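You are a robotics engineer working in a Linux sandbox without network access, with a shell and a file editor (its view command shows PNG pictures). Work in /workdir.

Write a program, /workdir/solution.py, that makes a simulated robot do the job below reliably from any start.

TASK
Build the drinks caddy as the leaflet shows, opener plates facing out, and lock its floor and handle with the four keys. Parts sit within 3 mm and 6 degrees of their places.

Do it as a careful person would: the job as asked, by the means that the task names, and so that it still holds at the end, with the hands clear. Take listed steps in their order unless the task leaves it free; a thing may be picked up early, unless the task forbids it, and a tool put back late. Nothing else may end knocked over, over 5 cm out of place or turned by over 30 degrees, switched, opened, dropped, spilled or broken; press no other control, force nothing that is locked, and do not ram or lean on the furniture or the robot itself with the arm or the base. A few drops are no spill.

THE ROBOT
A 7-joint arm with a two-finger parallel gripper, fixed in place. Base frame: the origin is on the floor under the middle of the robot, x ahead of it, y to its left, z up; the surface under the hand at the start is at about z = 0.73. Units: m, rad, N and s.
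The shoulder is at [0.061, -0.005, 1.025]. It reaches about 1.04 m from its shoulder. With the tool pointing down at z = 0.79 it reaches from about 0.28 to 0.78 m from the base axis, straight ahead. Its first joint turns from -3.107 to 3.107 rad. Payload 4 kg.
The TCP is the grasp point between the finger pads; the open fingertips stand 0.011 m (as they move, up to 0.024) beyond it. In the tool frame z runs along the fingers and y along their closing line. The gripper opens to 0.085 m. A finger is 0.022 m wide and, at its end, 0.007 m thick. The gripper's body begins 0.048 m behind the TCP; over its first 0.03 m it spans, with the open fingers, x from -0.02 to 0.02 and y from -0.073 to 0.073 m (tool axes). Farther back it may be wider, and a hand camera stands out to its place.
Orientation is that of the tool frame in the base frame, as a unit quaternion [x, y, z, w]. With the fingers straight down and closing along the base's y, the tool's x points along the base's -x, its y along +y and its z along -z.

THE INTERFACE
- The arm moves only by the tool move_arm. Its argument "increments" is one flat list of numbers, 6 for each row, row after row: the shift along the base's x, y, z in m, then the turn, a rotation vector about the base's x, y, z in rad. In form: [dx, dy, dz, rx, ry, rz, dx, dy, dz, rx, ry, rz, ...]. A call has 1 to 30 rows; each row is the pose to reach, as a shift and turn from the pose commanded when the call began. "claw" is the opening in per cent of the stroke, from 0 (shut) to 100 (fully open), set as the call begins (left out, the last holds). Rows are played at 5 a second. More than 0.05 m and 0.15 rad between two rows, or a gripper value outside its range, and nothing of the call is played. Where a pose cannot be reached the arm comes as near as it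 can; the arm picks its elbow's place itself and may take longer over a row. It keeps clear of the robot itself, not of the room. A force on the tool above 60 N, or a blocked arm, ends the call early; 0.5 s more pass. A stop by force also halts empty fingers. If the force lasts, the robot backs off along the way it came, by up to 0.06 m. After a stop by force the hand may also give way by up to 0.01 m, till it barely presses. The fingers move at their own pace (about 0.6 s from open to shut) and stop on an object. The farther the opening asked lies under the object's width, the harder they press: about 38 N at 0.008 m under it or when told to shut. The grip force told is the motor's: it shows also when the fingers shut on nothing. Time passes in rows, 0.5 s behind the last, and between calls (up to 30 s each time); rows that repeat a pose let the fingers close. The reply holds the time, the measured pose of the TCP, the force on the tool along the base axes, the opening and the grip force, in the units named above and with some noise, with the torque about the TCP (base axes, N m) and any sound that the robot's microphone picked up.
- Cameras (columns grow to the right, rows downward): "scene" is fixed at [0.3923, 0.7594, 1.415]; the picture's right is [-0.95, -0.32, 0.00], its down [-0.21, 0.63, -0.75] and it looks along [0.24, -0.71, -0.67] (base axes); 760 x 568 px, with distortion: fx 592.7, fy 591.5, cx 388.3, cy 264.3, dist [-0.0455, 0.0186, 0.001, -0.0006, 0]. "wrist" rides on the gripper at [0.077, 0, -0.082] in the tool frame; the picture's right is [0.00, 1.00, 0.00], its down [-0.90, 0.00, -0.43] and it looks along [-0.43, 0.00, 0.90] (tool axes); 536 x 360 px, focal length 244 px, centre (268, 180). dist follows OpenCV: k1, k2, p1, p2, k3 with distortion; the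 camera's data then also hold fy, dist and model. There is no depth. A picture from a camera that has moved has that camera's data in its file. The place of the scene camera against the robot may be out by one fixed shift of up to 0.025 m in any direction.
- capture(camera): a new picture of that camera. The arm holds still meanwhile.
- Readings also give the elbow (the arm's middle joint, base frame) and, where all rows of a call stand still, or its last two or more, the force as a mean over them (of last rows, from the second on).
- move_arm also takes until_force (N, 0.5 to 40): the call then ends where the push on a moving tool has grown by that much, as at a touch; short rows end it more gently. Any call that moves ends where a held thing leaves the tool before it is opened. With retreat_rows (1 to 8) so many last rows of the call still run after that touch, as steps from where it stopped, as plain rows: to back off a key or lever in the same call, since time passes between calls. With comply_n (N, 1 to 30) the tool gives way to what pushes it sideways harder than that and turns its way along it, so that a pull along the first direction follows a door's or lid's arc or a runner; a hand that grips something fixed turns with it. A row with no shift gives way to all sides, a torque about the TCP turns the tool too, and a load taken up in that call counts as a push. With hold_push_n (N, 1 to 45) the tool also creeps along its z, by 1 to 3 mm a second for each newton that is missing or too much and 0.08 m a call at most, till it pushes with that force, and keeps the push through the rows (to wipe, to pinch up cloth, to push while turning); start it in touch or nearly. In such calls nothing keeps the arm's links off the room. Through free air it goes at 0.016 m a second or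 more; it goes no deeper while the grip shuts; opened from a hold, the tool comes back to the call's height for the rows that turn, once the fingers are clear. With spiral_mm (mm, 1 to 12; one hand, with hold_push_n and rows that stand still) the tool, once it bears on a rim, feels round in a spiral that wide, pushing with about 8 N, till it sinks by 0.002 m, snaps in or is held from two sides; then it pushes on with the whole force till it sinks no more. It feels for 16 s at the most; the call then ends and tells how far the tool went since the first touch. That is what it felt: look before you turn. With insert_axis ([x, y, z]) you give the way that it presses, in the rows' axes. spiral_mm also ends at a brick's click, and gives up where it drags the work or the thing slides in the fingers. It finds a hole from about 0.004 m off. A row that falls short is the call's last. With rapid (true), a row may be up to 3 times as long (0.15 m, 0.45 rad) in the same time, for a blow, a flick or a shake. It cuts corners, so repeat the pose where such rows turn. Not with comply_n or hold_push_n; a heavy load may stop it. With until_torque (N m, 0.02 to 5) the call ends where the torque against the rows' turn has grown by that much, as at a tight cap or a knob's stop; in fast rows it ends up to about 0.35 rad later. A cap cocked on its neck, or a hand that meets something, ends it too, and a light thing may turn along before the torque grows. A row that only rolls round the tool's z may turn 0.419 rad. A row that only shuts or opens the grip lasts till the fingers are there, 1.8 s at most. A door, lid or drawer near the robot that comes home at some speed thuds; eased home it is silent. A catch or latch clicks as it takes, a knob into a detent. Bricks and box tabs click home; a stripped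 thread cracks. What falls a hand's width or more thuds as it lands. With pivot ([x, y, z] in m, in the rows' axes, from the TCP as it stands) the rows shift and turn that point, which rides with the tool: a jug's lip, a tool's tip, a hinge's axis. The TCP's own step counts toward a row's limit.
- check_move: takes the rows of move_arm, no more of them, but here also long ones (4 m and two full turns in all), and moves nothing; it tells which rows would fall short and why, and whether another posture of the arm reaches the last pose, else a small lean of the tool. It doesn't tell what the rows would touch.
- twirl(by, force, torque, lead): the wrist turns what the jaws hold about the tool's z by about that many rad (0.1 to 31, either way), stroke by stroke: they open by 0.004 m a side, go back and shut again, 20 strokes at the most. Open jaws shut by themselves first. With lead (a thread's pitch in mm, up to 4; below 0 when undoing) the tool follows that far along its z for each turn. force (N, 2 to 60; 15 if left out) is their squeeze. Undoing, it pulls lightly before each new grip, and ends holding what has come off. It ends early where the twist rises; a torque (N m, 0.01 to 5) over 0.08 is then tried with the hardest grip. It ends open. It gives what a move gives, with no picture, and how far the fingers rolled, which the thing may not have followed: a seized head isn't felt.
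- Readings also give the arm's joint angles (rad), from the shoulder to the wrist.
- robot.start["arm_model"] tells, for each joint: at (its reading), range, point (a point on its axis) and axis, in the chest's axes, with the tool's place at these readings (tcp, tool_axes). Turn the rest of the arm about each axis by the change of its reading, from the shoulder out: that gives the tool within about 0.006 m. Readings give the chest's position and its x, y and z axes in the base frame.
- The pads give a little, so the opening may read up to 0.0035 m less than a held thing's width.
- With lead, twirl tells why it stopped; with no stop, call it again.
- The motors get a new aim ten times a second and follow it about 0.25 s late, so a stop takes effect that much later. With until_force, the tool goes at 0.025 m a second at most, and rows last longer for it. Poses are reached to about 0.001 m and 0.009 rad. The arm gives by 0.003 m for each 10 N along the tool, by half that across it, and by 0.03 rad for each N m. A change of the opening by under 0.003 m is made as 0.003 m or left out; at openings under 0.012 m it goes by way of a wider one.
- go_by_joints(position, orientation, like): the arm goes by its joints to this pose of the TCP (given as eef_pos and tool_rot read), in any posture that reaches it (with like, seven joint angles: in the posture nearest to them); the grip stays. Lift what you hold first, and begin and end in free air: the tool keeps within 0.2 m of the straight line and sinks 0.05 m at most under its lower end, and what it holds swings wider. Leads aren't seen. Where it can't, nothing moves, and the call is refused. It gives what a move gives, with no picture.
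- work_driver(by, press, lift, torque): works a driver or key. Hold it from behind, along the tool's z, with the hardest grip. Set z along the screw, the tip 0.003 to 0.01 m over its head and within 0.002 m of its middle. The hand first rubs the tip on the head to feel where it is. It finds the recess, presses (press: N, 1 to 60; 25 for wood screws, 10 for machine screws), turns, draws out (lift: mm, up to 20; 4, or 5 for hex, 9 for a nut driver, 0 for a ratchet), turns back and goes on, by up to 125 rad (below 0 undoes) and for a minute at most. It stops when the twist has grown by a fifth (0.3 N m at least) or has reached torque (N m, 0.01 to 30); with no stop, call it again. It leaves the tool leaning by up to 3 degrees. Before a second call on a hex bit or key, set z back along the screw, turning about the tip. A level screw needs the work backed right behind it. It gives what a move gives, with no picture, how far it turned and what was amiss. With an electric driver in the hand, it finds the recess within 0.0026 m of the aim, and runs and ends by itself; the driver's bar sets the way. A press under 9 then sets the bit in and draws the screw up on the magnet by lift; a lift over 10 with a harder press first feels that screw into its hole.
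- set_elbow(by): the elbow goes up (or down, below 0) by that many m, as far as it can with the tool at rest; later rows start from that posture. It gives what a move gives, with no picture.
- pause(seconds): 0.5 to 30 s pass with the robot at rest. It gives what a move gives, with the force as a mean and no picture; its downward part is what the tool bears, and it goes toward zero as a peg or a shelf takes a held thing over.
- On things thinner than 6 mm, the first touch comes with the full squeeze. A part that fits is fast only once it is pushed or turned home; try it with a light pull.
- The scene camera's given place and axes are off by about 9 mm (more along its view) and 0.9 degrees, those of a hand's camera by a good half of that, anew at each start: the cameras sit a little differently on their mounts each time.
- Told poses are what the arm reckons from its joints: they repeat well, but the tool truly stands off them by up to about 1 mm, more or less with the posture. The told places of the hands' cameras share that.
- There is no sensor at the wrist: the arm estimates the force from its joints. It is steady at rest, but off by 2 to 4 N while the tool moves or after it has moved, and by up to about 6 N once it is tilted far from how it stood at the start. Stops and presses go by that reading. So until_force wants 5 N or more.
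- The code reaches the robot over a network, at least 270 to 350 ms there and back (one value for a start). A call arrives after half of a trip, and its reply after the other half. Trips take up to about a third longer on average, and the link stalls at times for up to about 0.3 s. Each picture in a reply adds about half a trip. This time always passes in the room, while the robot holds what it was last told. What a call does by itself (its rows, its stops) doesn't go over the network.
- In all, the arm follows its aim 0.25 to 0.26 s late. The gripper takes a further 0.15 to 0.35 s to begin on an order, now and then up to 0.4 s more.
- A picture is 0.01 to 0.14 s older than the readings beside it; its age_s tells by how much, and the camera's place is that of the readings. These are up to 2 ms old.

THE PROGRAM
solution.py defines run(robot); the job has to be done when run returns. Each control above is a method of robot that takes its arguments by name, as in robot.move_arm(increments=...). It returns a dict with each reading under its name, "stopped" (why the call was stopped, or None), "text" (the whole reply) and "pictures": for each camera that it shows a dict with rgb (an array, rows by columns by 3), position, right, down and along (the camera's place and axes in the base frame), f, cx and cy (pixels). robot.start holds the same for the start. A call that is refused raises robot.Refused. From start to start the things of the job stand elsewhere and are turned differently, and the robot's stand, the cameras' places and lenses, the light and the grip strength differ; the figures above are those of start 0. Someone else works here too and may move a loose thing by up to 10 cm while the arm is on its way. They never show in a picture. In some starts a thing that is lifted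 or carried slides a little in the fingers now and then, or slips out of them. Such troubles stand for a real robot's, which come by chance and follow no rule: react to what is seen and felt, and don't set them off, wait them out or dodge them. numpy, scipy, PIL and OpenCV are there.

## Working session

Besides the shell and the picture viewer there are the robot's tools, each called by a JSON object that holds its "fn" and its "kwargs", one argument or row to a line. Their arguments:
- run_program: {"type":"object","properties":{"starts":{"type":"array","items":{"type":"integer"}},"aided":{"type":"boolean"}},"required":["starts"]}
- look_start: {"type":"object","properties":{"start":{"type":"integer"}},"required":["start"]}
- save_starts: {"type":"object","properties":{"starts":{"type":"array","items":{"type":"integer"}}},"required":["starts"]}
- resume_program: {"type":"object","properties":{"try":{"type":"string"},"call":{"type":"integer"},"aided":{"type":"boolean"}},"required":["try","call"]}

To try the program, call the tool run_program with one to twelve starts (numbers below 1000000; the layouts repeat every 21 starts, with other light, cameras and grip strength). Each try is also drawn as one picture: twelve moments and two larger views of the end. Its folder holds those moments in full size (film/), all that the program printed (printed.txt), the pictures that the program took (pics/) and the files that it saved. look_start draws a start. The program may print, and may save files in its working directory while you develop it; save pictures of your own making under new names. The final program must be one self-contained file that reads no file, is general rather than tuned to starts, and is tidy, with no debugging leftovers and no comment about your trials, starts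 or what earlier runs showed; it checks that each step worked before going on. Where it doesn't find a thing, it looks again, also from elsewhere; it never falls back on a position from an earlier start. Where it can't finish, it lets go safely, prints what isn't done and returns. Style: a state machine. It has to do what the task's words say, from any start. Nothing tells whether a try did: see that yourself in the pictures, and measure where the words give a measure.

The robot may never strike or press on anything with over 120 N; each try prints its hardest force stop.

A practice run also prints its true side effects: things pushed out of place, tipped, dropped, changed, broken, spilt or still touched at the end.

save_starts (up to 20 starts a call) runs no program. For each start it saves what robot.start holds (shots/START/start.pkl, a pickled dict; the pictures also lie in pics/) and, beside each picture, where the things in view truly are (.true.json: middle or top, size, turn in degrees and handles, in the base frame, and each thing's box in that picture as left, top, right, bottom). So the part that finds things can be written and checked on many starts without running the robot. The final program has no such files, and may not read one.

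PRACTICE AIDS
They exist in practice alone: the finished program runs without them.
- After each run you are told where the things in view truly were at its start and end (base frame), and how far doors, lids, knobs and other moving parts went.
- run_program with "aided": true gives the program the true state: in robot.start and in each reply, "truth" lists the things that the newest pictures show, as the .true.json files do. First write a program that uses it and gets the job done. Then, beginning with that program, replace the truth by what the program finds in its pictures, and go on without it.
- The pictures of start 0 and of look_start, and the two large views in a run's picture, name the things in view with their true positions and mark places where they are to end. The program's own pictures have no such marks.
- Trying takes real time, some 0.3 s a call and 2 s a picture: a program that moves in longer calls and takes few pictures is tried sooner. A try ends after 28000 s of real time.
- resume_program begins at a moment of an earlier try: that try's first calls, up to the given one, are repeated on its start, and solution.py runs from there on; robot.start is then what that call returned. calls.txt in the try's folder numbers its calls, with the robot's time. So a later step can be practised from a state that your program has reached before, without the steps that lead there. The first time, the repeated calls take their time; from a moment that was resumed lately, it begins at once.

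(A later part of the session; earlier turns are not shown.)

View /workdir/pics/a.png

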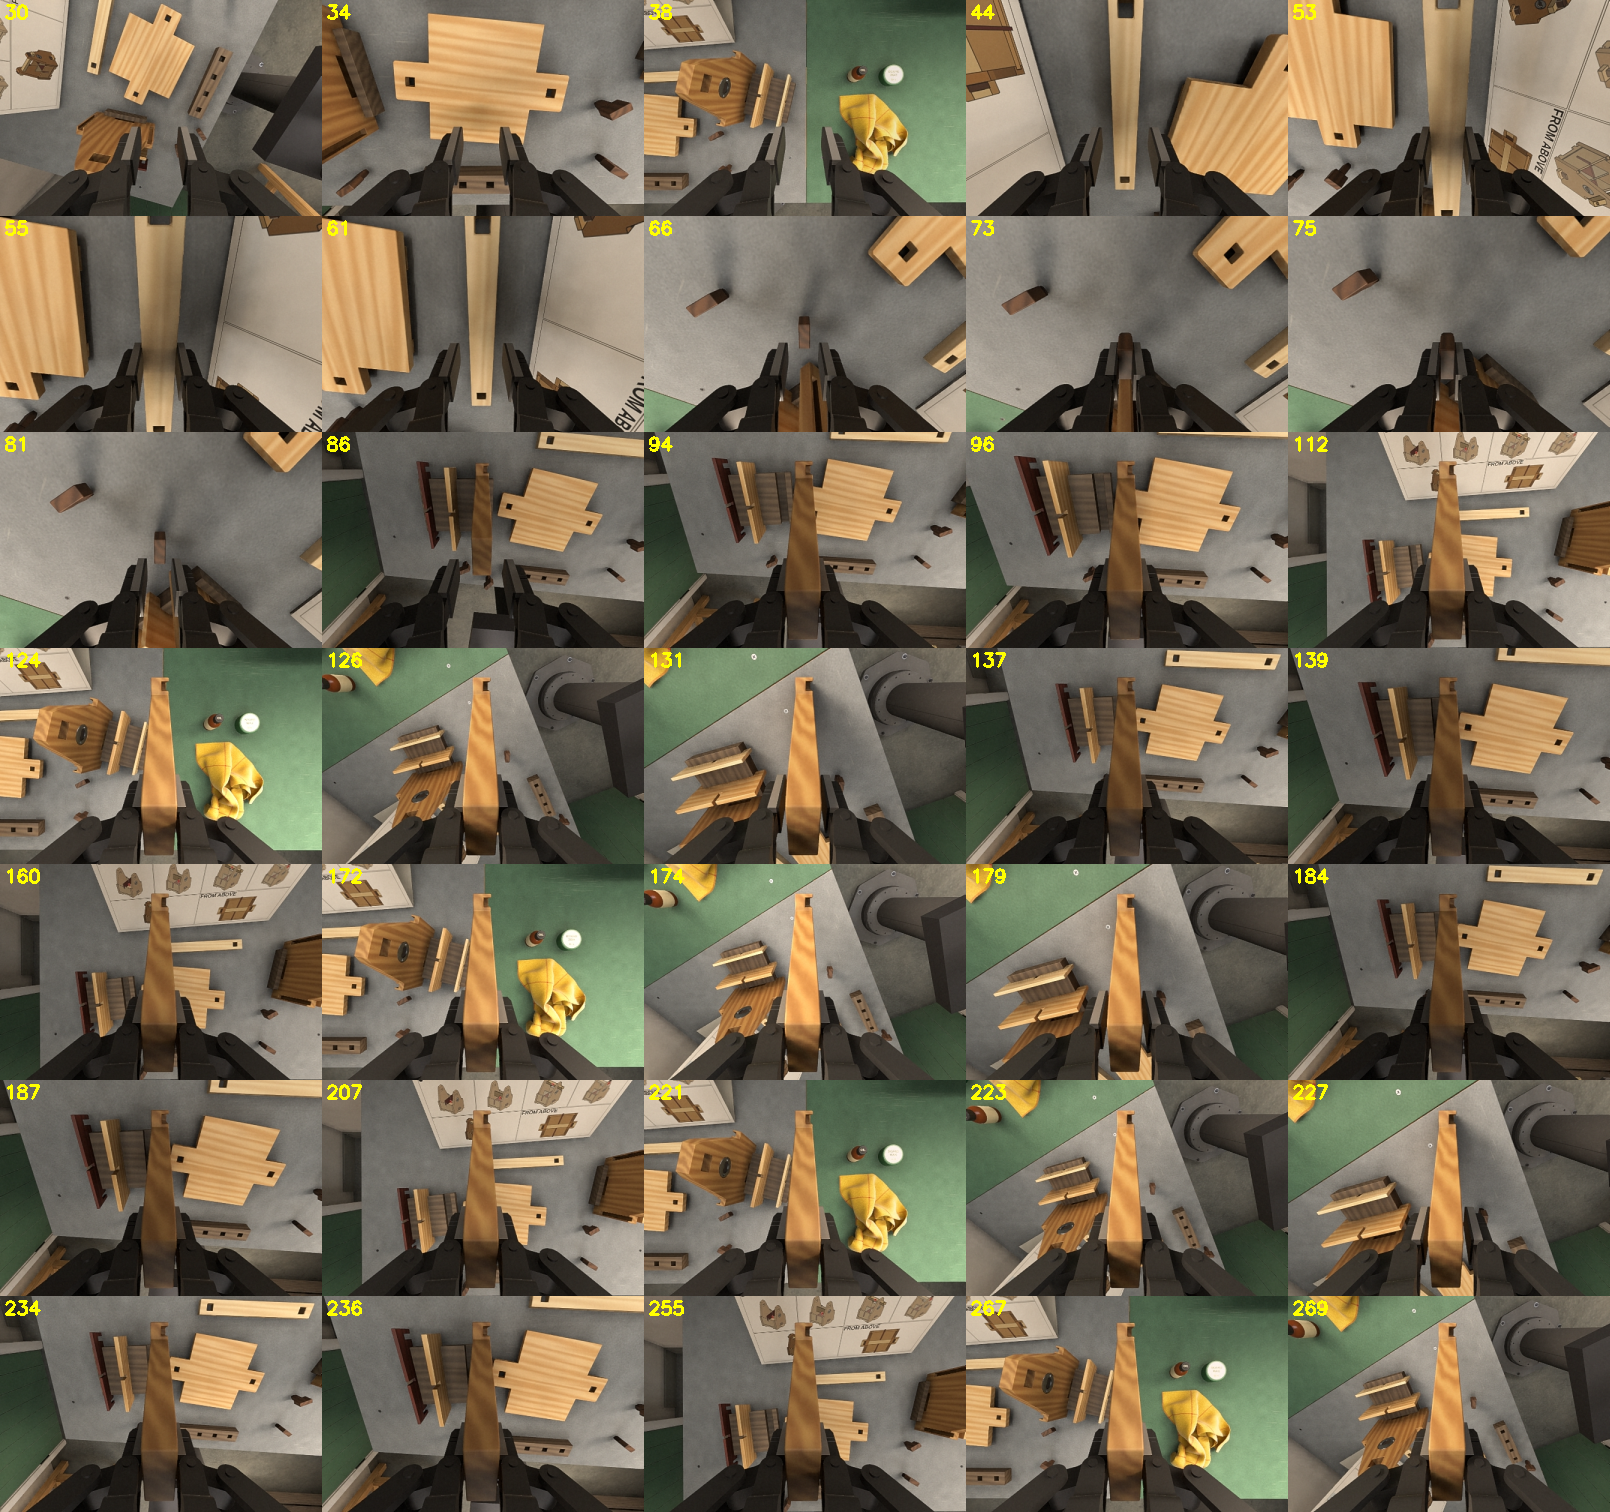

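View /workdir/pics/b.png

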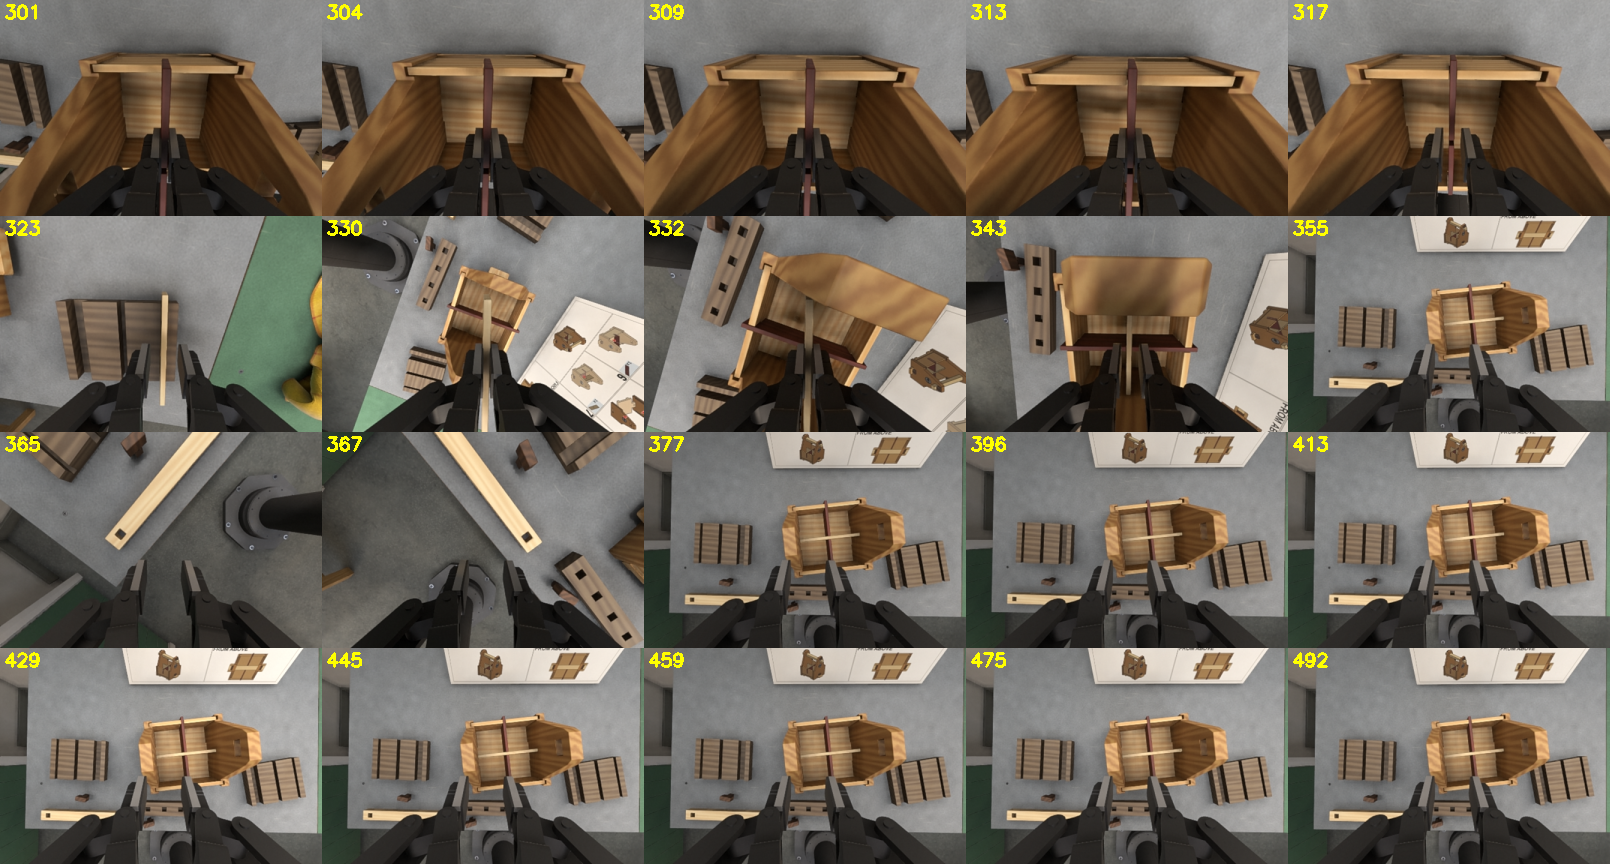

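View /workdir/pics/c.png

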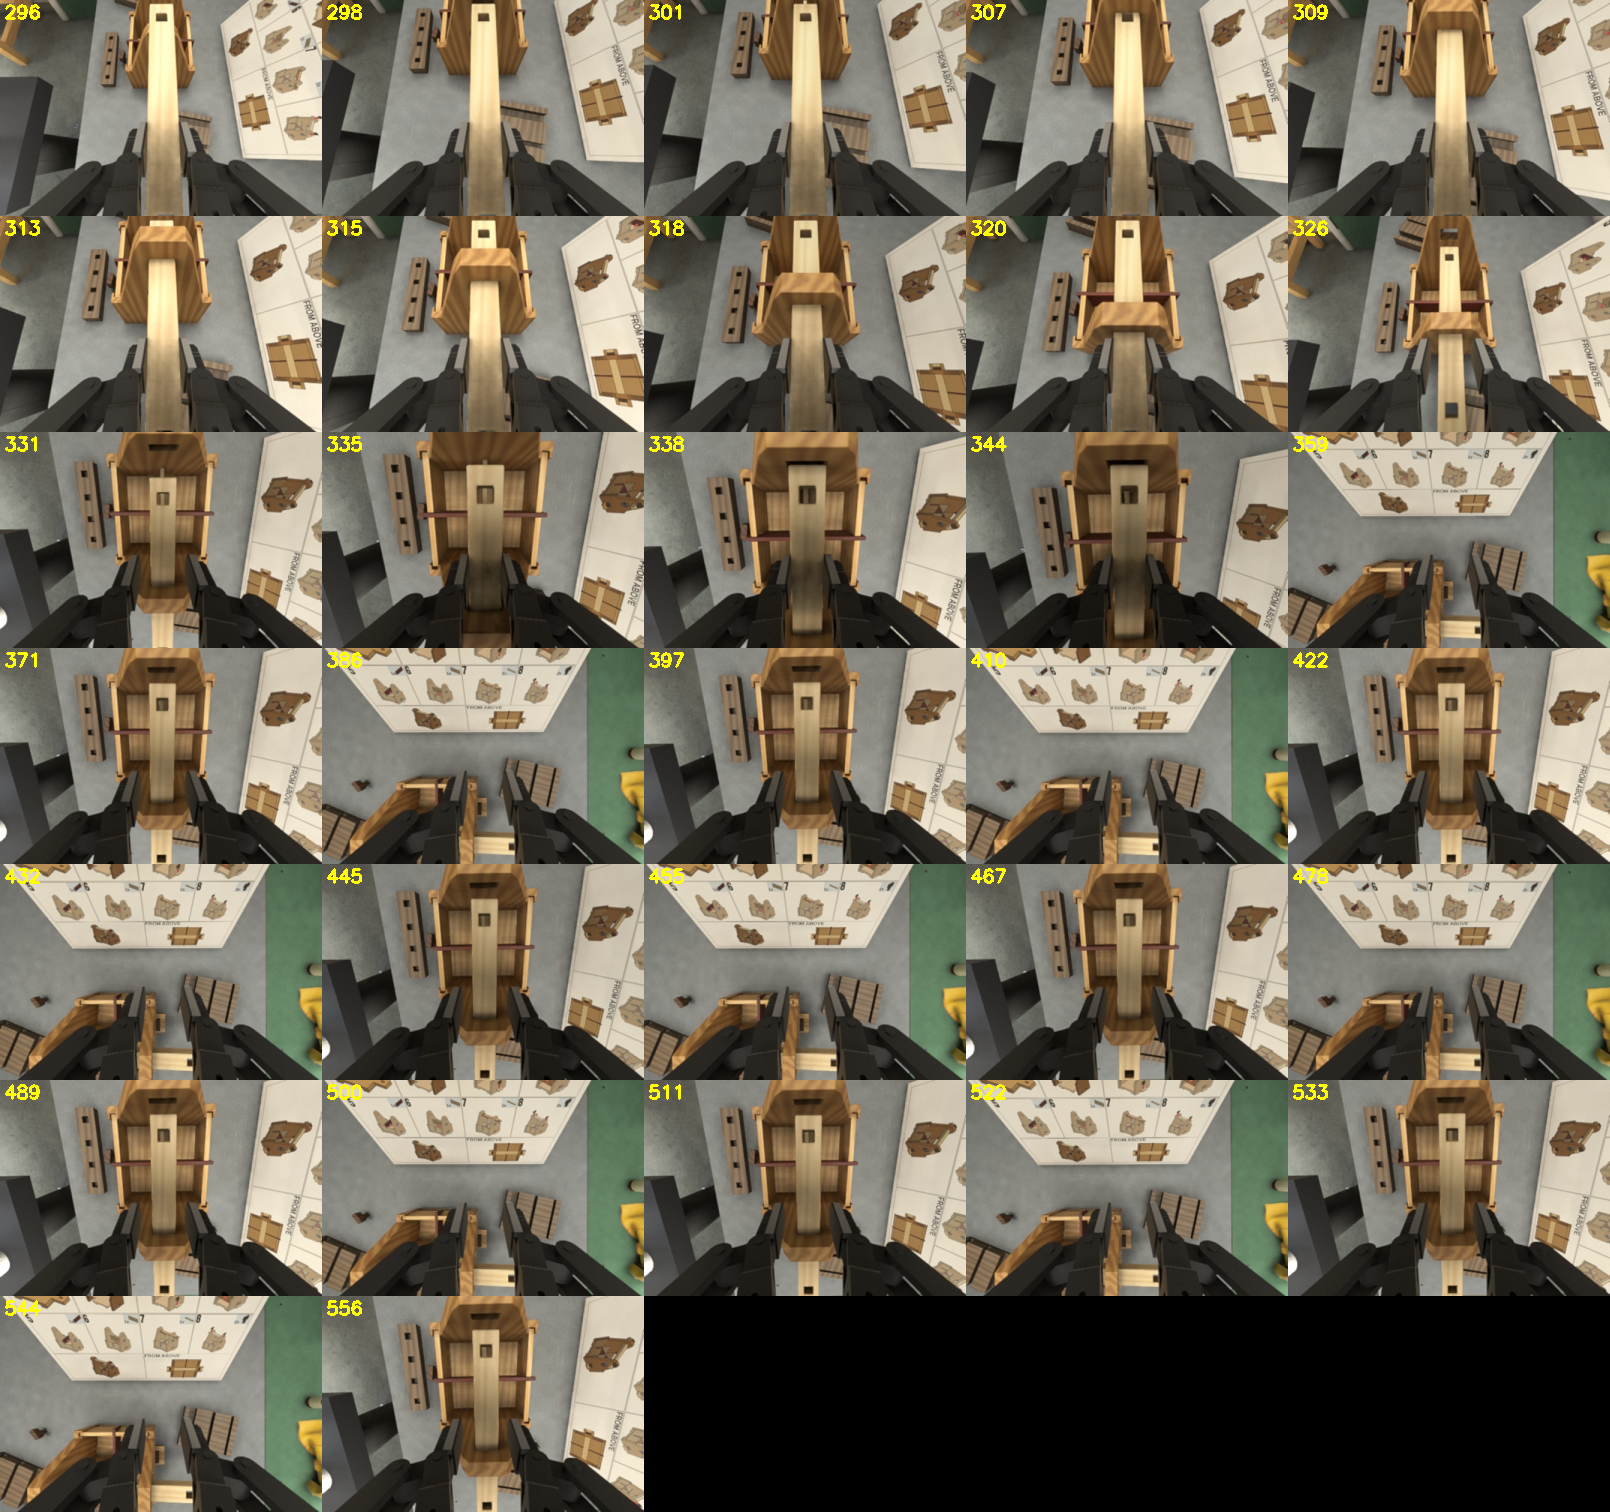

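```bash
cd /workdir && wc -l src/*; grep -n "^class \|^def " src/d_*.py src/c_*.py src/e_*.py; sed -n '/^class Seat/,$p' src/d_*.py
```

```text
   407 src/a_geometry.py
   255 src/b_vision.py
   216 src/c_arm.py
   442 src/d_plan.py
   375 src/e_find.py
   681 src/f_job.py
  2376 total
src/d_plan.py:9:class Grip:
src/d_plan.py:19:def key_grip(tilt, cost):
src/d_plan.py:50:def bar_grips(rest, low, high, depth, spare):
src/d_plan.py:57:def turning_grips(kind, rest):
src/d_plan.py:81:def shifting_grips(kind, rest):
src/d_plan.py:102:def straight(first, last, pace):
src/d_plan.py:107:def swaying(first, mouth, last, across, along):
src/d_plan.py:116:def creeping(first, last, radius=1.4):
src/d_plan.py:124:def corner_by_corner():
src/d_plan.py:131:class Seat:
src/d_plan.py:143:def end_askew(hand, depth, aside, angle):
src/d_plan.py:148:def end_seat(name, side, hand):
src/d_plan.py:155:def table_seat(kind, place, grips):
src/d_plan.py:163:def leaflet_steps():
src/d_plan.py:196:def body(kind):
src/d_plan.py:200:def pick_margin(space, place, grip, least=-np.inf):
src/d_plan.py:206:def put_margin(space, kind, way, grip, least=-np.inf):
src/d_plan.py:215:class Errand:
src/d_plan.py:222:def space_to_pick(part, things, built):
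src/d_plan.py:228:def best_errand(parts, seats, frame, things, built, enough=ENOUGH):
src/d_plan.py:256:class Bench:
src/c_arm.py:10:class Trouble(Exception):
src/c_arm.py:14:def raised(place, height):
src/c_arm.py:18:def wrist_offset(tool):
src/c_arm.py:22:def attitude(tool):
src/c_arm.py:31:def reach_margin(tool):
src/c_arm.py:46:def drawn_in(tool):
src/c_arm.py:54:def glide(a, b, length, angle):
src/c_arm.py:65:def bare_hand(opening):
src/c_arm.py:69:class Space:
src/c_arm.py:134:class Arm:
src/e_find.py:15:def ramp(value, low, high):
src/e_find.py:19:def tones(rgb):
src/e_find.py:24:def middle(thing):
src/e_find.py:29:def spread(places, count, room):
src/e_find.py:38:def silhouette(view, clouds, grow):
src/e_find.py:49:def stencil(kind, rest, height, yaw):
src/e_find.py:61:class Survey:
src/e_find.py:316:class Ground:
src/e_find.py:332:def find_floor(views):
src/e_find.py:340:def take_stock(bench, views, held):
class Seat:
    """A part's way home: its poses in the caddy's frame, of which the last two bound the insertion.

    `stages` hold the rows that take the part through each opening on that last stretch."""

    def __init__(self, name, kind, manner, home, steps, grips, side=1, stages=()):
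        self.name, self.kind, self.manner, self.grips, self.stages = name, kind, manner, grips, stages
        self.mirror = np.eye(4) if side > 0 else HALF_TURN
        self.home = self.mirror @ home
        self.way = [self.mirror @ step @ home for step in steps]


def end_askew(hand, depth, aside, angle):
    """An end whose mortise has its leading wall (on the side `hand`) at `depth` and `aside` of the tenon's flank."""
    return shift(depth, hand * (25 + aside)) @ spin(z=hand * angle) @ shift(9, -hand * 25.5)


def end_seat(name, side, hand):
    outside = end_askew(hand, 117, 3.5, 9) @ shift(-77)
    seat = Seat(name, "end", "slide", shift(77), [raised(outside, HOVER), outside, shift()], END_GRIPS, side)
    seat.hand = hand
    return seat


def table_seat(kind, place, grips):
    return Seat(f"{kind}'s spot on the table", kind, "park", place, [shift(z=HOVER), shift()], grips)


PUSH_SEATS = [Seat("handle", "handle", "push", shift(z=SILL), [shift(x, 0, 0.6) for x in (-77, -48, 0)], PUSH_GRIPS, side)
              for side in (1, -1)]


def leaflet_steps():
    """The leaflet's steps in order; each lists the seats of which one is to be filled."""
    home, along = shift(), spin(z=90)
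    sides = {"left": 1, "right": -1}
    key_way = [shift(14, 0, 38), shift(0, 0, 26), home]
    nose_down = shift(-77, 0, SILL + 9.6) @ spin(y=2) @ shift(z=-9)
    steps = [[end_seat(f"{name} end", side, hand) for hand in (1, -1)] for name, side in sides.items()]
    steps += [[Seat(f"{name} floor key", "key", "press", shift(92.5, 0, 2), key_way, LOW_KEY_GRIPS, side,
                    [swaying(0, 4, 15, 0.5, 2.2)])] for name, side in sides.items()]
    steps += [[Seat(f"{name} side", "side", "lower", shift(0, 72, 24) @ along, [shift(z=96), shift(z=86), home],
                    SIDE_GRIPS, side, [corner_by_corner()])] for name, side in (("far", -1), ("near", 1))]
    halving = [swaying(0, 4, 15, 2.1, 2.1), swaying(15, 28, 34, 2.1, 2.1)]
    steps.append([Seat("cross divider", "cross divider", "lower", shift(z=48), [shift(z=66), shift(z=52), home],
                       CROSS_GRIPS, 1, halving)])
    steps.append([Seat("short divider", "short divider", "drop", shift(z=48) @ along,
                       [shift(z=64) @ spin(z=askew), shift(z=52), shift(z=18)], SHORT_GRIPS, 1, halving)
                  for askew in (20, -20)])
    threading = [nose_down @ shift(x) @ shift(77, 0, -SILL) for x in (-140, -125, 0)]
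    steps.append([Seat("handle's first end", "handle", "thread", shift(-77, 0, SILL), threading, THREAD_GRIPS, side)
                  for side in (1, -1)])
    steps.append(PUSH_SEATS)
    centring = [Seat("handle's middle", "handle", "centre", shift(z=SILL), [home, home], CENTRE_GRIPS)]
    for name, side in sides.items():
        steps += [centring, [Seat(f"{name} handle key", "key", "lower", shift(93, 0, SILL - 4), key_way, HIGH_KEY_GRIPS, side,
                                  [swaying(0, 4, 15, 1.9, 1.9)])]]
    return steps + [centring]


STEPS = leaflet_steps()
RIDER_SEATS = [seat for seat, in STEPS[-4:]]


@lru_cache(maxsize=None)
def body(kind):
    return Solids([Thing(kind, np.eye(4))])


def pick_margin(space, place, grip, least=-np.inf):
    tools = [place @ grip.tool, place @ grip.start]
    margin = min(reach_margin(tools[0]) + 2, reach_margin(tools[1]) + 8)
    return margin if margin < least else min(margin, space.sweep(bare_hand(grip.wide), tools, least))


def put_margin(space, kind, way, grip, least=-np.inf):
    tools = [place @ grip.tool for place in way]
    margin = min(reach_margin(tool) for tool in tools)
    if margin < least:
        return margin
    margin = min([margin] + [space.far.gap(body(kind), place) / MM for place in way])
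    return margin if margin < least else min(margin, space.sweep(bare_hand(grip.loose), tools, least))


class Errand:
    """One part, taken with one grip (from its other side if `flip` is a half turn) to one seat."""

    def __init__(self, part, flip, grip, seat, merit=0.0):
        self.part, self.flip, self.grip, self.seat, self.merit = part, flip, grip, seat, merit


def space_to_pick(part, things, built):
    """The space around a part; the hand may come close to the caddy where the part is in it."""
    inside = Solids(built).gap(body(part.kind), part.place) < 5 * MM
    return Space([t for t in things if t is not part], [t for t in built if inside and t is not part])


def best_errand(parts, seats, frame, things, built, enough=ENOUGH):
    """The errand with the most room for the hand, or None if none has enough."""
    best = None
    for part in parts:
        putting = Space([t for t in things if t is not part], [t for t in built if t is not part])
        picking = space_to_pick(part, things, built)
        for seat in seats:
            way = [frame @ place for place in seat.way]
            for grip in sorted(seat.grips, key=lambda g: g.cost):
                least = max(enough, best.merit + grip.cost) if best else enough
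                put = min(put_margin(putting, part.kind, way, grip, least), PLENTY) if least < PLENTY else 0
                for flip in flips(part.kind) if put > least else []:
                    place = part.place @ flip
                    if seat.manner == "push" and max(apart(place, way[0])) > 70:
                        continue
                    margin = min(put, pick_margin(picking, place, grip, least))
                    twists = sum(abs(attitude(p @ grip.tool)[2]) for p in (place, way[-1]))
                    merit = margin - grip.cost - 0.2 * twists - apart(place, way[0])[0] / 400
                    if margin > enough and (best is None or merit > best.merit):
                        best = Errand(part, flip, grip, seat, merit)
    return best


# ---------------------------------------------------------------- what to do next

WORK_ZONE = Shape().solid(2, rectangle(-165, 165, -86, 86), 0, 60)


class Bench:
    """What stands where on the table, and which steps of the leaflet are left."""

    def __init__(self):
        self.steps = list(STEPS)
        self.things, self.built = [], []
        self.ground, self.site = None, None

    @property
    def frame(self):
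        return self.built[0].place

    def others(self, *things):
        return [t for t in self.things if t not in things]

    def fitted(self, kind):
        return [t for t in self.built if t.kind == kind]

    def riders(self):
        """The handle and its keys, which can slide together in the ends."""
        return [t for t in self.built if t.place[2, 3] > TABLE + 0.1]

    def home_riders(self):
        """Takes the handle and its keys to be in their very places; returns them."""
        for thing in self.riders():
            homes = [self.frame @ seat.home for seat in RIDER_SEATS if seat.kind == thing.kind]
            thing.place = min(homes, key=lambda home: apart(home, thing.place)[0])
        return self.riders()

    def seated(self, seat, place):
        """A pose of a seat in the base frame; the handle's keys go with the handle, which can slide."""
        slack = [t.place[:2, 3] - self.frame[:2, 3] for t in self.fitted("handle") if seat.kind == "key"]
        return pose(np.r_[sum(slack, np.zeros(2)), 0]) @ self.frame @ place

    def loose(self, *kinds):
        return [t for t in self.things if t.kind in kinds and t not in self.built]

    def next_errand(self):
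        """Stands up what has fallen, clears the work zone, draws the floor to a good site, then follows the leaflet."""
        if len(self.built) > 1:
            self.site = self.frame
        elif self.site is None:
            self.site = self._pick_site()
        return self._righting() or self._clearing() or self._dragging() or self._building()

    def _righting(self):
        fallen = [part for part in self.loose(*SEAT_GRIPS) if is_fallen(part)]
        for enough in (ENOUGH, 0.5, -3):
            for part in sorted(fallen, key=lambda t: -Solids([t]).cloud[:, 2].mean()):
                rests = sorted(range(len(RESTS[part.kind])), key=partial(lean, part))
                for rest in [rest for rest in rests if lean(part, rest) < 75]:
                    then = NEXT_REST[part.kind][rest]
                    errand = (rest and self._parking(part, then, turning_grips(part.kind, rest), max(enough, 0.5))
                              or self._parking(part, rest, shifting_grips(part.kind, rest), enough))
                    if errand:
                        return errand
        if fallen:
            raise Trouble(f"there is no way to stand the fallen {fallen[0].kind} up")
        return None

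    def _clearing(self):
        for part in self.loose(*PARK_GRIPS):
            grips = THREAD_GRIPS if part.kind == "handle" else PARK_GRIPS["key"]
            if part.parkings < 3 and not self._well_placed(part, part.place, grips, ENOUGH):
                errand = self._parking(part, 0, PARK_GRIPS[part.kind])
                if errand:
                    return errand
        return None

    def _dragging(self):
        if max(apart(self.frame, self.site)) < 4:
            return None
        errand = self._drag_to(self.site, self.things)
        if errand is None:
            raise Trouble("there is no room to draw the floor to its site")
        return errand

    def _building(self):
        seats = self.steps[0]
        kind = seats[0].kind
        parts = self.fitted(kind) if seats[0].manner in ("push", "centre") else self.loose(kind)
        if kind in ("end", "side") and parts:
            parts = [min(parts, key=lambda t: apart(t.place, self.frame @ seats[0].home)[0])]
        errand = best_errand(parts, seats, self.frame, self.things, self.built)
        cramped = [] if errand else [t for t in parts if t not in self.built and not self._takers(t, seats[0].grips)]
        for part in cramped:
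            errand = errand or self._parking(part, 0, PARK_GRIPS.get(kind, []))
        errand = errand or best_errand(parts, seats, self.frame, self.things, self.built, 0.5)
        for enough, part in product((ENOUGH, 0.5, -3), cramped):
            errand = errand or self._parking(part, 0, shifting_grips(kind, 0), enough)
        if errand is None:
            raise Trouble(f"there is no way to bring the {seats[0].name} to its place")
        return errand

    def _drag_to(self, site, things):
        steps = [inv(self.frame) @ p for p in [self.frame] + between(self.frame, site, 0.02, 0.1)]
        seat = Seat("floor's site", "floor", "drag", shift(), steps, DRAG_GRIPS)
        return best_errand(self.built, [seat], self.frame, things, self.built)

    def _pick_site(self):
        """The nearest place for the floor at which every step is in reach and has room."""
        fixed = [t for t in self.things if t.kind not in PARK_GRIPS or not self._takers(t, PARK_GRIPS[t.kind])]
        spread = np.arange(-90, 91, 15)
        moves = sorted(((x, y, yaw) for x in spread for y in spread for yaw in (0, -7, 7, -14, 14)),
                       key=lambda m: np.hypot(m[0], m[1]) + 3 * abs(m[2]))
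        for need, drift in ((ENOUGH + 2.5, 4), (ENOUGH + 0.5, 4), (ENOUGH + 0.5, 2), (ENOUGH + 0.5, 0)):
            for x, y, yaw in moves:
                site = shift(x, y) @ self.frame @ spin(z=yaw)
                if self._workable(site, fixed, need, drift) and (not (x or y or yaw) or self._drag_to(site, fixed)):
                    return site
        raise Trouble("there is no place with room to build the caddy")

    def _workable(self, site, fixed, need, drift):
        """Tries each step against reach and the things that stay; the caddy itself leaves room for the hand.

        The floor's keys must stay in reach if the ends, in going on, turn the floor by `drift` degrees and shift it."""
        for (seat,), x, yaw in product(self.steps[2:4], (-2 * drift, 2 * drift), (-drift, drift)):
            if all(reach_margin(site @ shift(x) @ spin(z=yaw) @ seat.way[0] @ grip.tool) < ENOUGH for grip in seat.grips):
                return False
        for seats in self.steps[2:4] + self.steps[:2] + self.steps[4:]:
            around = [t for t in fixed if t.kind not in ("floor", "end", seats[0].kind)]
            space = Space(around)
            for frame in [site] + [site @ shift(-6)] * (seats is self.steps[1]):
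                if not any(put_margin(space, seat.kind, [frame @ p for p in seat.way], grip, need) >= need
                           for seat in seats for grip in seat.grips):
                    return False
        return True

    def _finished_space(self, part):
        """The space around a loose part once the caddy stands."""
        caddy = [Thing("floor", self.site)] + [Thing(seats[0].kind, self.site @ seats[0].home) for seats in STEPS[:8]]
        return Space(caddy + self.others(part, *self.built))

    def _well_placed(self, part, place, grips, need, for_now=False):
        """Whether a part can be taken with one of some grips: at once, or out of the work zone when its turn comes."""
        zones = Solids([Thing("zone", p, WORK_ZONE) for p in (self.site, self.frame)])
        if not for_now and zones.gap(body(part.kind), place) / MM < need + 2:
            return False
        space = Space(self.others(part)) if for_now else self._finished_space(part)
        return any(pick_margin(space, place @ flip, grip, need) > need for grip in grips for flip in flips(part.kind))

    def _spots(self, part, rest=0, room=15):
        """Bare places on the table with `room` millimetres all round, the nearest first."""
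        around, spots = Solids(self.others(part)), self.ground.spots
        for x, y in spots[np.argsort(np.linalg.norm(spots - part.place[:2, 3], axis=1))]:
            for yaw in np.r_[np.arctan2(y, x) / DEG + np.array([0, 90, 180, -90, 45, -45, 135, -135]), 90, -90] * DEG:
                place = on_table(x, y, yaw) @ RESTS[part.kind][rest]
                if self.ground.bare(part.kind, place) and around.gap(body(part.kind), place, room * MM) >= room * MM:
                    yield place

    def _deck_spots(self, part, rest):
        """Places on top of the floor, for an end that lies flat."""
        around, ways = Solids(self.others(part, self.built[0])), range(-40, 41, 20)
        for x, y, yaw in sorted(product(ways, ways, range(0, 360, 30)), key=lambda spot: np.hypot(*spot[:2])):
            place = self.frame @ shift(x, y, DECK) @ spin(z=yaw) @ shift(18 * RESTS["end"][rest][0, 2]) @ RESTS["end"][rest]
            if part.kind == "end" and rest and around.gap(body("end"), place) > 5 * MM:
                yield place

    def _takers(self, part, grips, enough=ENOUGH):
        """Those of some grips with which a part can be taken from where it is."""
        space = space_to_pick(part, self.things, self.built)
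        return [g for g in grips if any(pick_margin(space, part.place @ flip, g, enough) > enough for flip in flips(part.kind))]

    def _parking(self, part, rest, grips, enough=ENOUGH):
        """An errand that puts a part down in some rest, at a spot from which it can be taken on."""
        grips = self._takers(part, grips, enough)
        later = turning_grips(part.kind, rest) if rest else SEAT_GRIPS[part.kind]
        for need in (PLENTY, ENOUGH + 2) if grips else ():
            for place in chain(self._spots(part, rest, 30 if rest and need == PLENTY else 15), self._deck_spots(part, rest)):
                if self._well_placed(part, place, later, need, rest > 0):
                    seats = [table_seat(part.kind, inv(self.frame) @ place, grips)]
                    errand = best_errand([part], seats, self.frame, self.things, self.built, enough)
                    if errand and self._room_for(part, place, errand.grip):
                        return errand
        return None

    def _room_for(self, part, place, grip):
        space = Space(self.others(part, *self.built[:1]), self.built[:1])
        return put_margin(space, part.kind, [raised(place, HOVER), place], grip, ENOUGH + 2) > ENOUGH + 2

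    def resting_spot(self, part, rests, grips):
        """A place to put a held part down in one of some rests, with room for the hand at each of some grips."""
        for rest, room in product(rests, (50, 30, 15)):
            for place in chain(self._spots(part, rest, room), self._deck_spots(part, rest)):
                if all(self._room_for(part, place, grip) for grip in grips):
                    return place
        raise Trouble(f"there is no room to put the {part.kind} down")
```

```bash
cd /workdir && sed -n '/^def take_stock/,$p' src/e_find.py; cat dev/mock.py | head -70; cat dev/ed.py
```

```text
def take_stock(bench, views, held):
    """Searches for the things that are missing, and for those that are not in their places; returns the things found anew.

    A thing that is not seen, where a new one covers its place, is taken to be still there."""
    survey, anew = Survey(views, bench.others(*held), bench.ground), []

    def is_short(kind):
        return sum(t.kind == kind for t in bench.things) < STOCK[kind]

    def search():
        for kind in STOCK:
            finder = {"leaflet": survey.find_leaflet, "rack": survey.find_rack}.get(kind, partial(survey.find_part, kind))
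            while is_short(kind) and (found := finder(bench.others(*held))):
                bench.things += found
                anew.extend(found)

    search()
    if not survey.find_caddy(bench.built, bench.others(*bench.built, *held)):
        raise Trouble("the caddy is not to be seen")
    lost = []
    for thing in bench.others(*bench.built, *held, *anew):
        fit = fit_on_table(views, [thing], bench.others(thing, *held))
        if fit.score > 0.72:
            fit.adopt()
        elif thing.kind not in FIXTURES and fit.count > 20:
            bench.things.remove(thing)
            lost.append(thing)
    if lost:
        search()
    for thing in lost:
        if is_short(thing.kind) and Solids(anew).gap(body(thing.kind), thing.place) < 15 * MM:
            bench.things.append(thing)
    for kind in filter(is_short, STOCK):
        raise Trouble(f"the {kind} is not to be seen")
    bench.ground = bench.ground or survey.ground(bench.things)
    return anew
"""crude offline stand-in: kinematic arm, flat-shaded renderer, parts stick to the hand"""
import sys,os,pickle,numpy as np,cv2
from scipy.spatial import HalfspaceIntersection, ConvexHull
import lib
from lib import *
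COL={'floor':(235,195,140),'end':(150,105,55),'side':(225,185,125),'cross divider':(95,40,35),'short divider':(235,205,150),'handle':(235,210,160),'key':(90,60,50),'rack':(110,90,75),'key block':(120,100,85),'leaflet':(255,250,240),'hand':(35,35,35)}
def render(cam,things,f=244.1,S=1):
    W,H=536,360; im=np.zeros((H,W,3),np.float32); im[:]=(125,130,135); Z=np.full((H,W),9.,np.float32)
    for t in things:
        M=inv(cam)@t.place; sols=t.shape.solids[:9] if t.kind=='hand' else t.shape.solids
        for planes,pts in sols:
            P=apply(M,pts); 
            if P[:,2].max()<0.01: continue
            u=P[:,:2]/np.maximum(P[:,2:],0.005)*f+(268,180)
            x0,y0=np.clip(np.floor(u.min(0)),0,(W,H)).astype(int); x1,y1=np.clip(np.ceil(u.max(0))+1,0,(W,H)).astype(int)
            if x1<=x0 or y1<=y0: continue
            n=planes[:,:3]@M[:3,:3].T; d=planes[:,3]+n@M[:3,3]
            X,Y=np.meshgrid((np.arange(x0,x1)-268)/f,(np.arange(y0,y1)-180)/f); R=np.stack([X,Y,np.ones_like(X)],-1).astype(np.float32)
            k=R@n.T.astype(np.float32); k[np.abs(k)<1e-9]=1e-9; tt=d.astype(np.float32)/k
            en=np.where(k<0,tt,0); i=en.argmax(-1); en=en.max(-1); le=np.where(k>0,tt,9).min(-1)
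            m=(en<le)&(en>0)&(en<Z[y0:y1,x0:x1]); nw=planes[:,:3]@t.place[:3,:3].T
            sh=(0.62+0.38*nw[:,2]+0.13*nw[:,0]+0.07*nw[:,1])[i]
            if t.kind in('floor','handle','key block'):
                L=apply(inv(M),R*en[...,None])/MM
                for hx in ((-92.5,92.5) if t.kind!='key block' else (-66,-22,22,66)): sh=np.where((abs(L[...,0]-hx)<6.1)&(abs(L[...,1])<6.1),0.15,sh)
            Z[y0:y1,x0:x1][m]=en[m]; im[y0:y1,x0:x1][m]=sh[m][:,None]*((120,125,130) if t.kind=='end' and planes is sols[2][0] else COL[t.kind])
    return np.clip(cv2.GaussianBlur(im,(0,0),0.8)+np.random.randn(H,W,3)*1.5,0,255).astype(np.uint8)
class Mock:
    class Refused(Exception): pass
    def __init__(s,start,events=None):
        V,s.T=load(survey_logs()[start]); s.tool=pose((0.5,0.1,1.02),DOWN); s.w=85.2; s.held=None; s.t=0; s.events=events or (lambda m,n:None); s.n=0
        s.start=s.reply(); s.start['truth']=s.truth(); s.worst=99
    def truth(s):
        nm={'floor':'caddy floor'}; out=[]
        for t in s.T:
            p=t.place@shift(96.5)@spin(z=-90) if t.kind=='leaflet' else t.place
            out.append(dict(name=nm.get(t.kind,t.kind),centre=p[:3,3].round(4).tolist(),yaw=heading(p)/DEG,size=0,tilt=round(np.degrees(np.arccos(min(p[2,2],1)))),foot_top_z=[p[2,3],0]))
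        return out
    def reply(s,stop=None):
        s.t+=1.5; s.n+=1; s.events(s,s.n)
        return dict(stopped=stop,text='',time_s=s.t,eef_pos=s.tool[:3,3].round(4).tolist(),tool_rot=Rotation.from_matrix(s.tool[:3,:3]).as_quat().round(3).tolist(),contact_force=[0,0,0],ft_torque=[0,0,0],gripper_width=s.w/1000,gripper_force=0,elbow=[0,0,1.4],pictures={},**{'joint angles':[attitude(s.tool)[1],0,0,0,0,0,0]})
    def go_by_joints(s,position,orientation,like): s.tool=pose(position,Rotation.from_quat(orientation).as_matrix()); return s.reply()
    def set_elbow(s,by): return s.reply()
    def pause(s,seconds): return s.reply()
    def grip(s,w):
        if s.held and w>s.w:
            p=s.held.place
            if s.held.kind=='short divider' and 0.78<p[2,3]<0.8: p[2,3]=0.778
            if apart(p,settled(s.held,TABLE))[0]<3: s.held.place=settled(s.held,TABLE)
            fl=[t for t in s.T if t.kind=='floor'][0]
            for st in leaflet_steps():
                for se in st:
                    for f in (np.eye(4),HALF_TURN):
                        for f2 in (np.eye(4),HALF_TURN):
                            h=fl.place@f@se.home@f2
                            if se.kind==s.held.kind and max(apart(h,s.held.place))<(1.5 if se.kind=='handle' else 7): s.held.place=h
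            s.held=None
        if w<s.w and not s.held:
            for t in s.T:
                ys=np.arange(-s.w/2,s.w/2,0.1); inside=np.zeros(len(ys),bool)
                for dx in (-8,0,8):
                  for dz in (3,9):
                    P=apply(s.tool,np.c_[ys*0+dx,ys,ys*0+finger_swing(s.w)[1]-dz]*MM)
                    for pl in Solids([t]).planes: inside|=((P@pl[:,:3].T-pl[:,3]).max(1)<0)
                if inside.any() and np.ptp(ys[inside])>w:
                    t.place=pose(-s.tool[:3,1]*(ys[inside].max()+ys[inside].min())/2*MM)@t.place
                    H=inv(s.tool)@t.place; a=H[:3,np.abs(H[1,:3]).argmax()]; a=a*np.sign(a[1]); c=shift(z=finger_swing(s.w)[1]-6)
                    H=c@pose(rotation=turn(np.cross(a,[0,1,0])))@inv(c)@H; t.place=s.tool@H
                    s.held=t; s.H=H; s.w=min((6,8,11,18,26,28,48,50,72),key=lambda x:abs(x-np.ptp(ys[inside])+0.7)); return
        if not s.held: s.w=w
import re
def sub(f,a,b,n=1):
    s=open(f).read(); assert s.count(a)>=1,(f,a); open(f,'w').write(s.replace(a,b) if n==0 else s.replace(a,b,n))
def cut(f,a,z,b):
    s=open(f).read(); i=s.index(a); j=s.index(z,i); open(f,'w').write(s[:i]+b+s[j:])
A,B,C,D,E,F=[f'/workdir/src/{x}.py' for x in 'a_geometry b_vision c_arm d_plan e_find f_job'.split()]
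```

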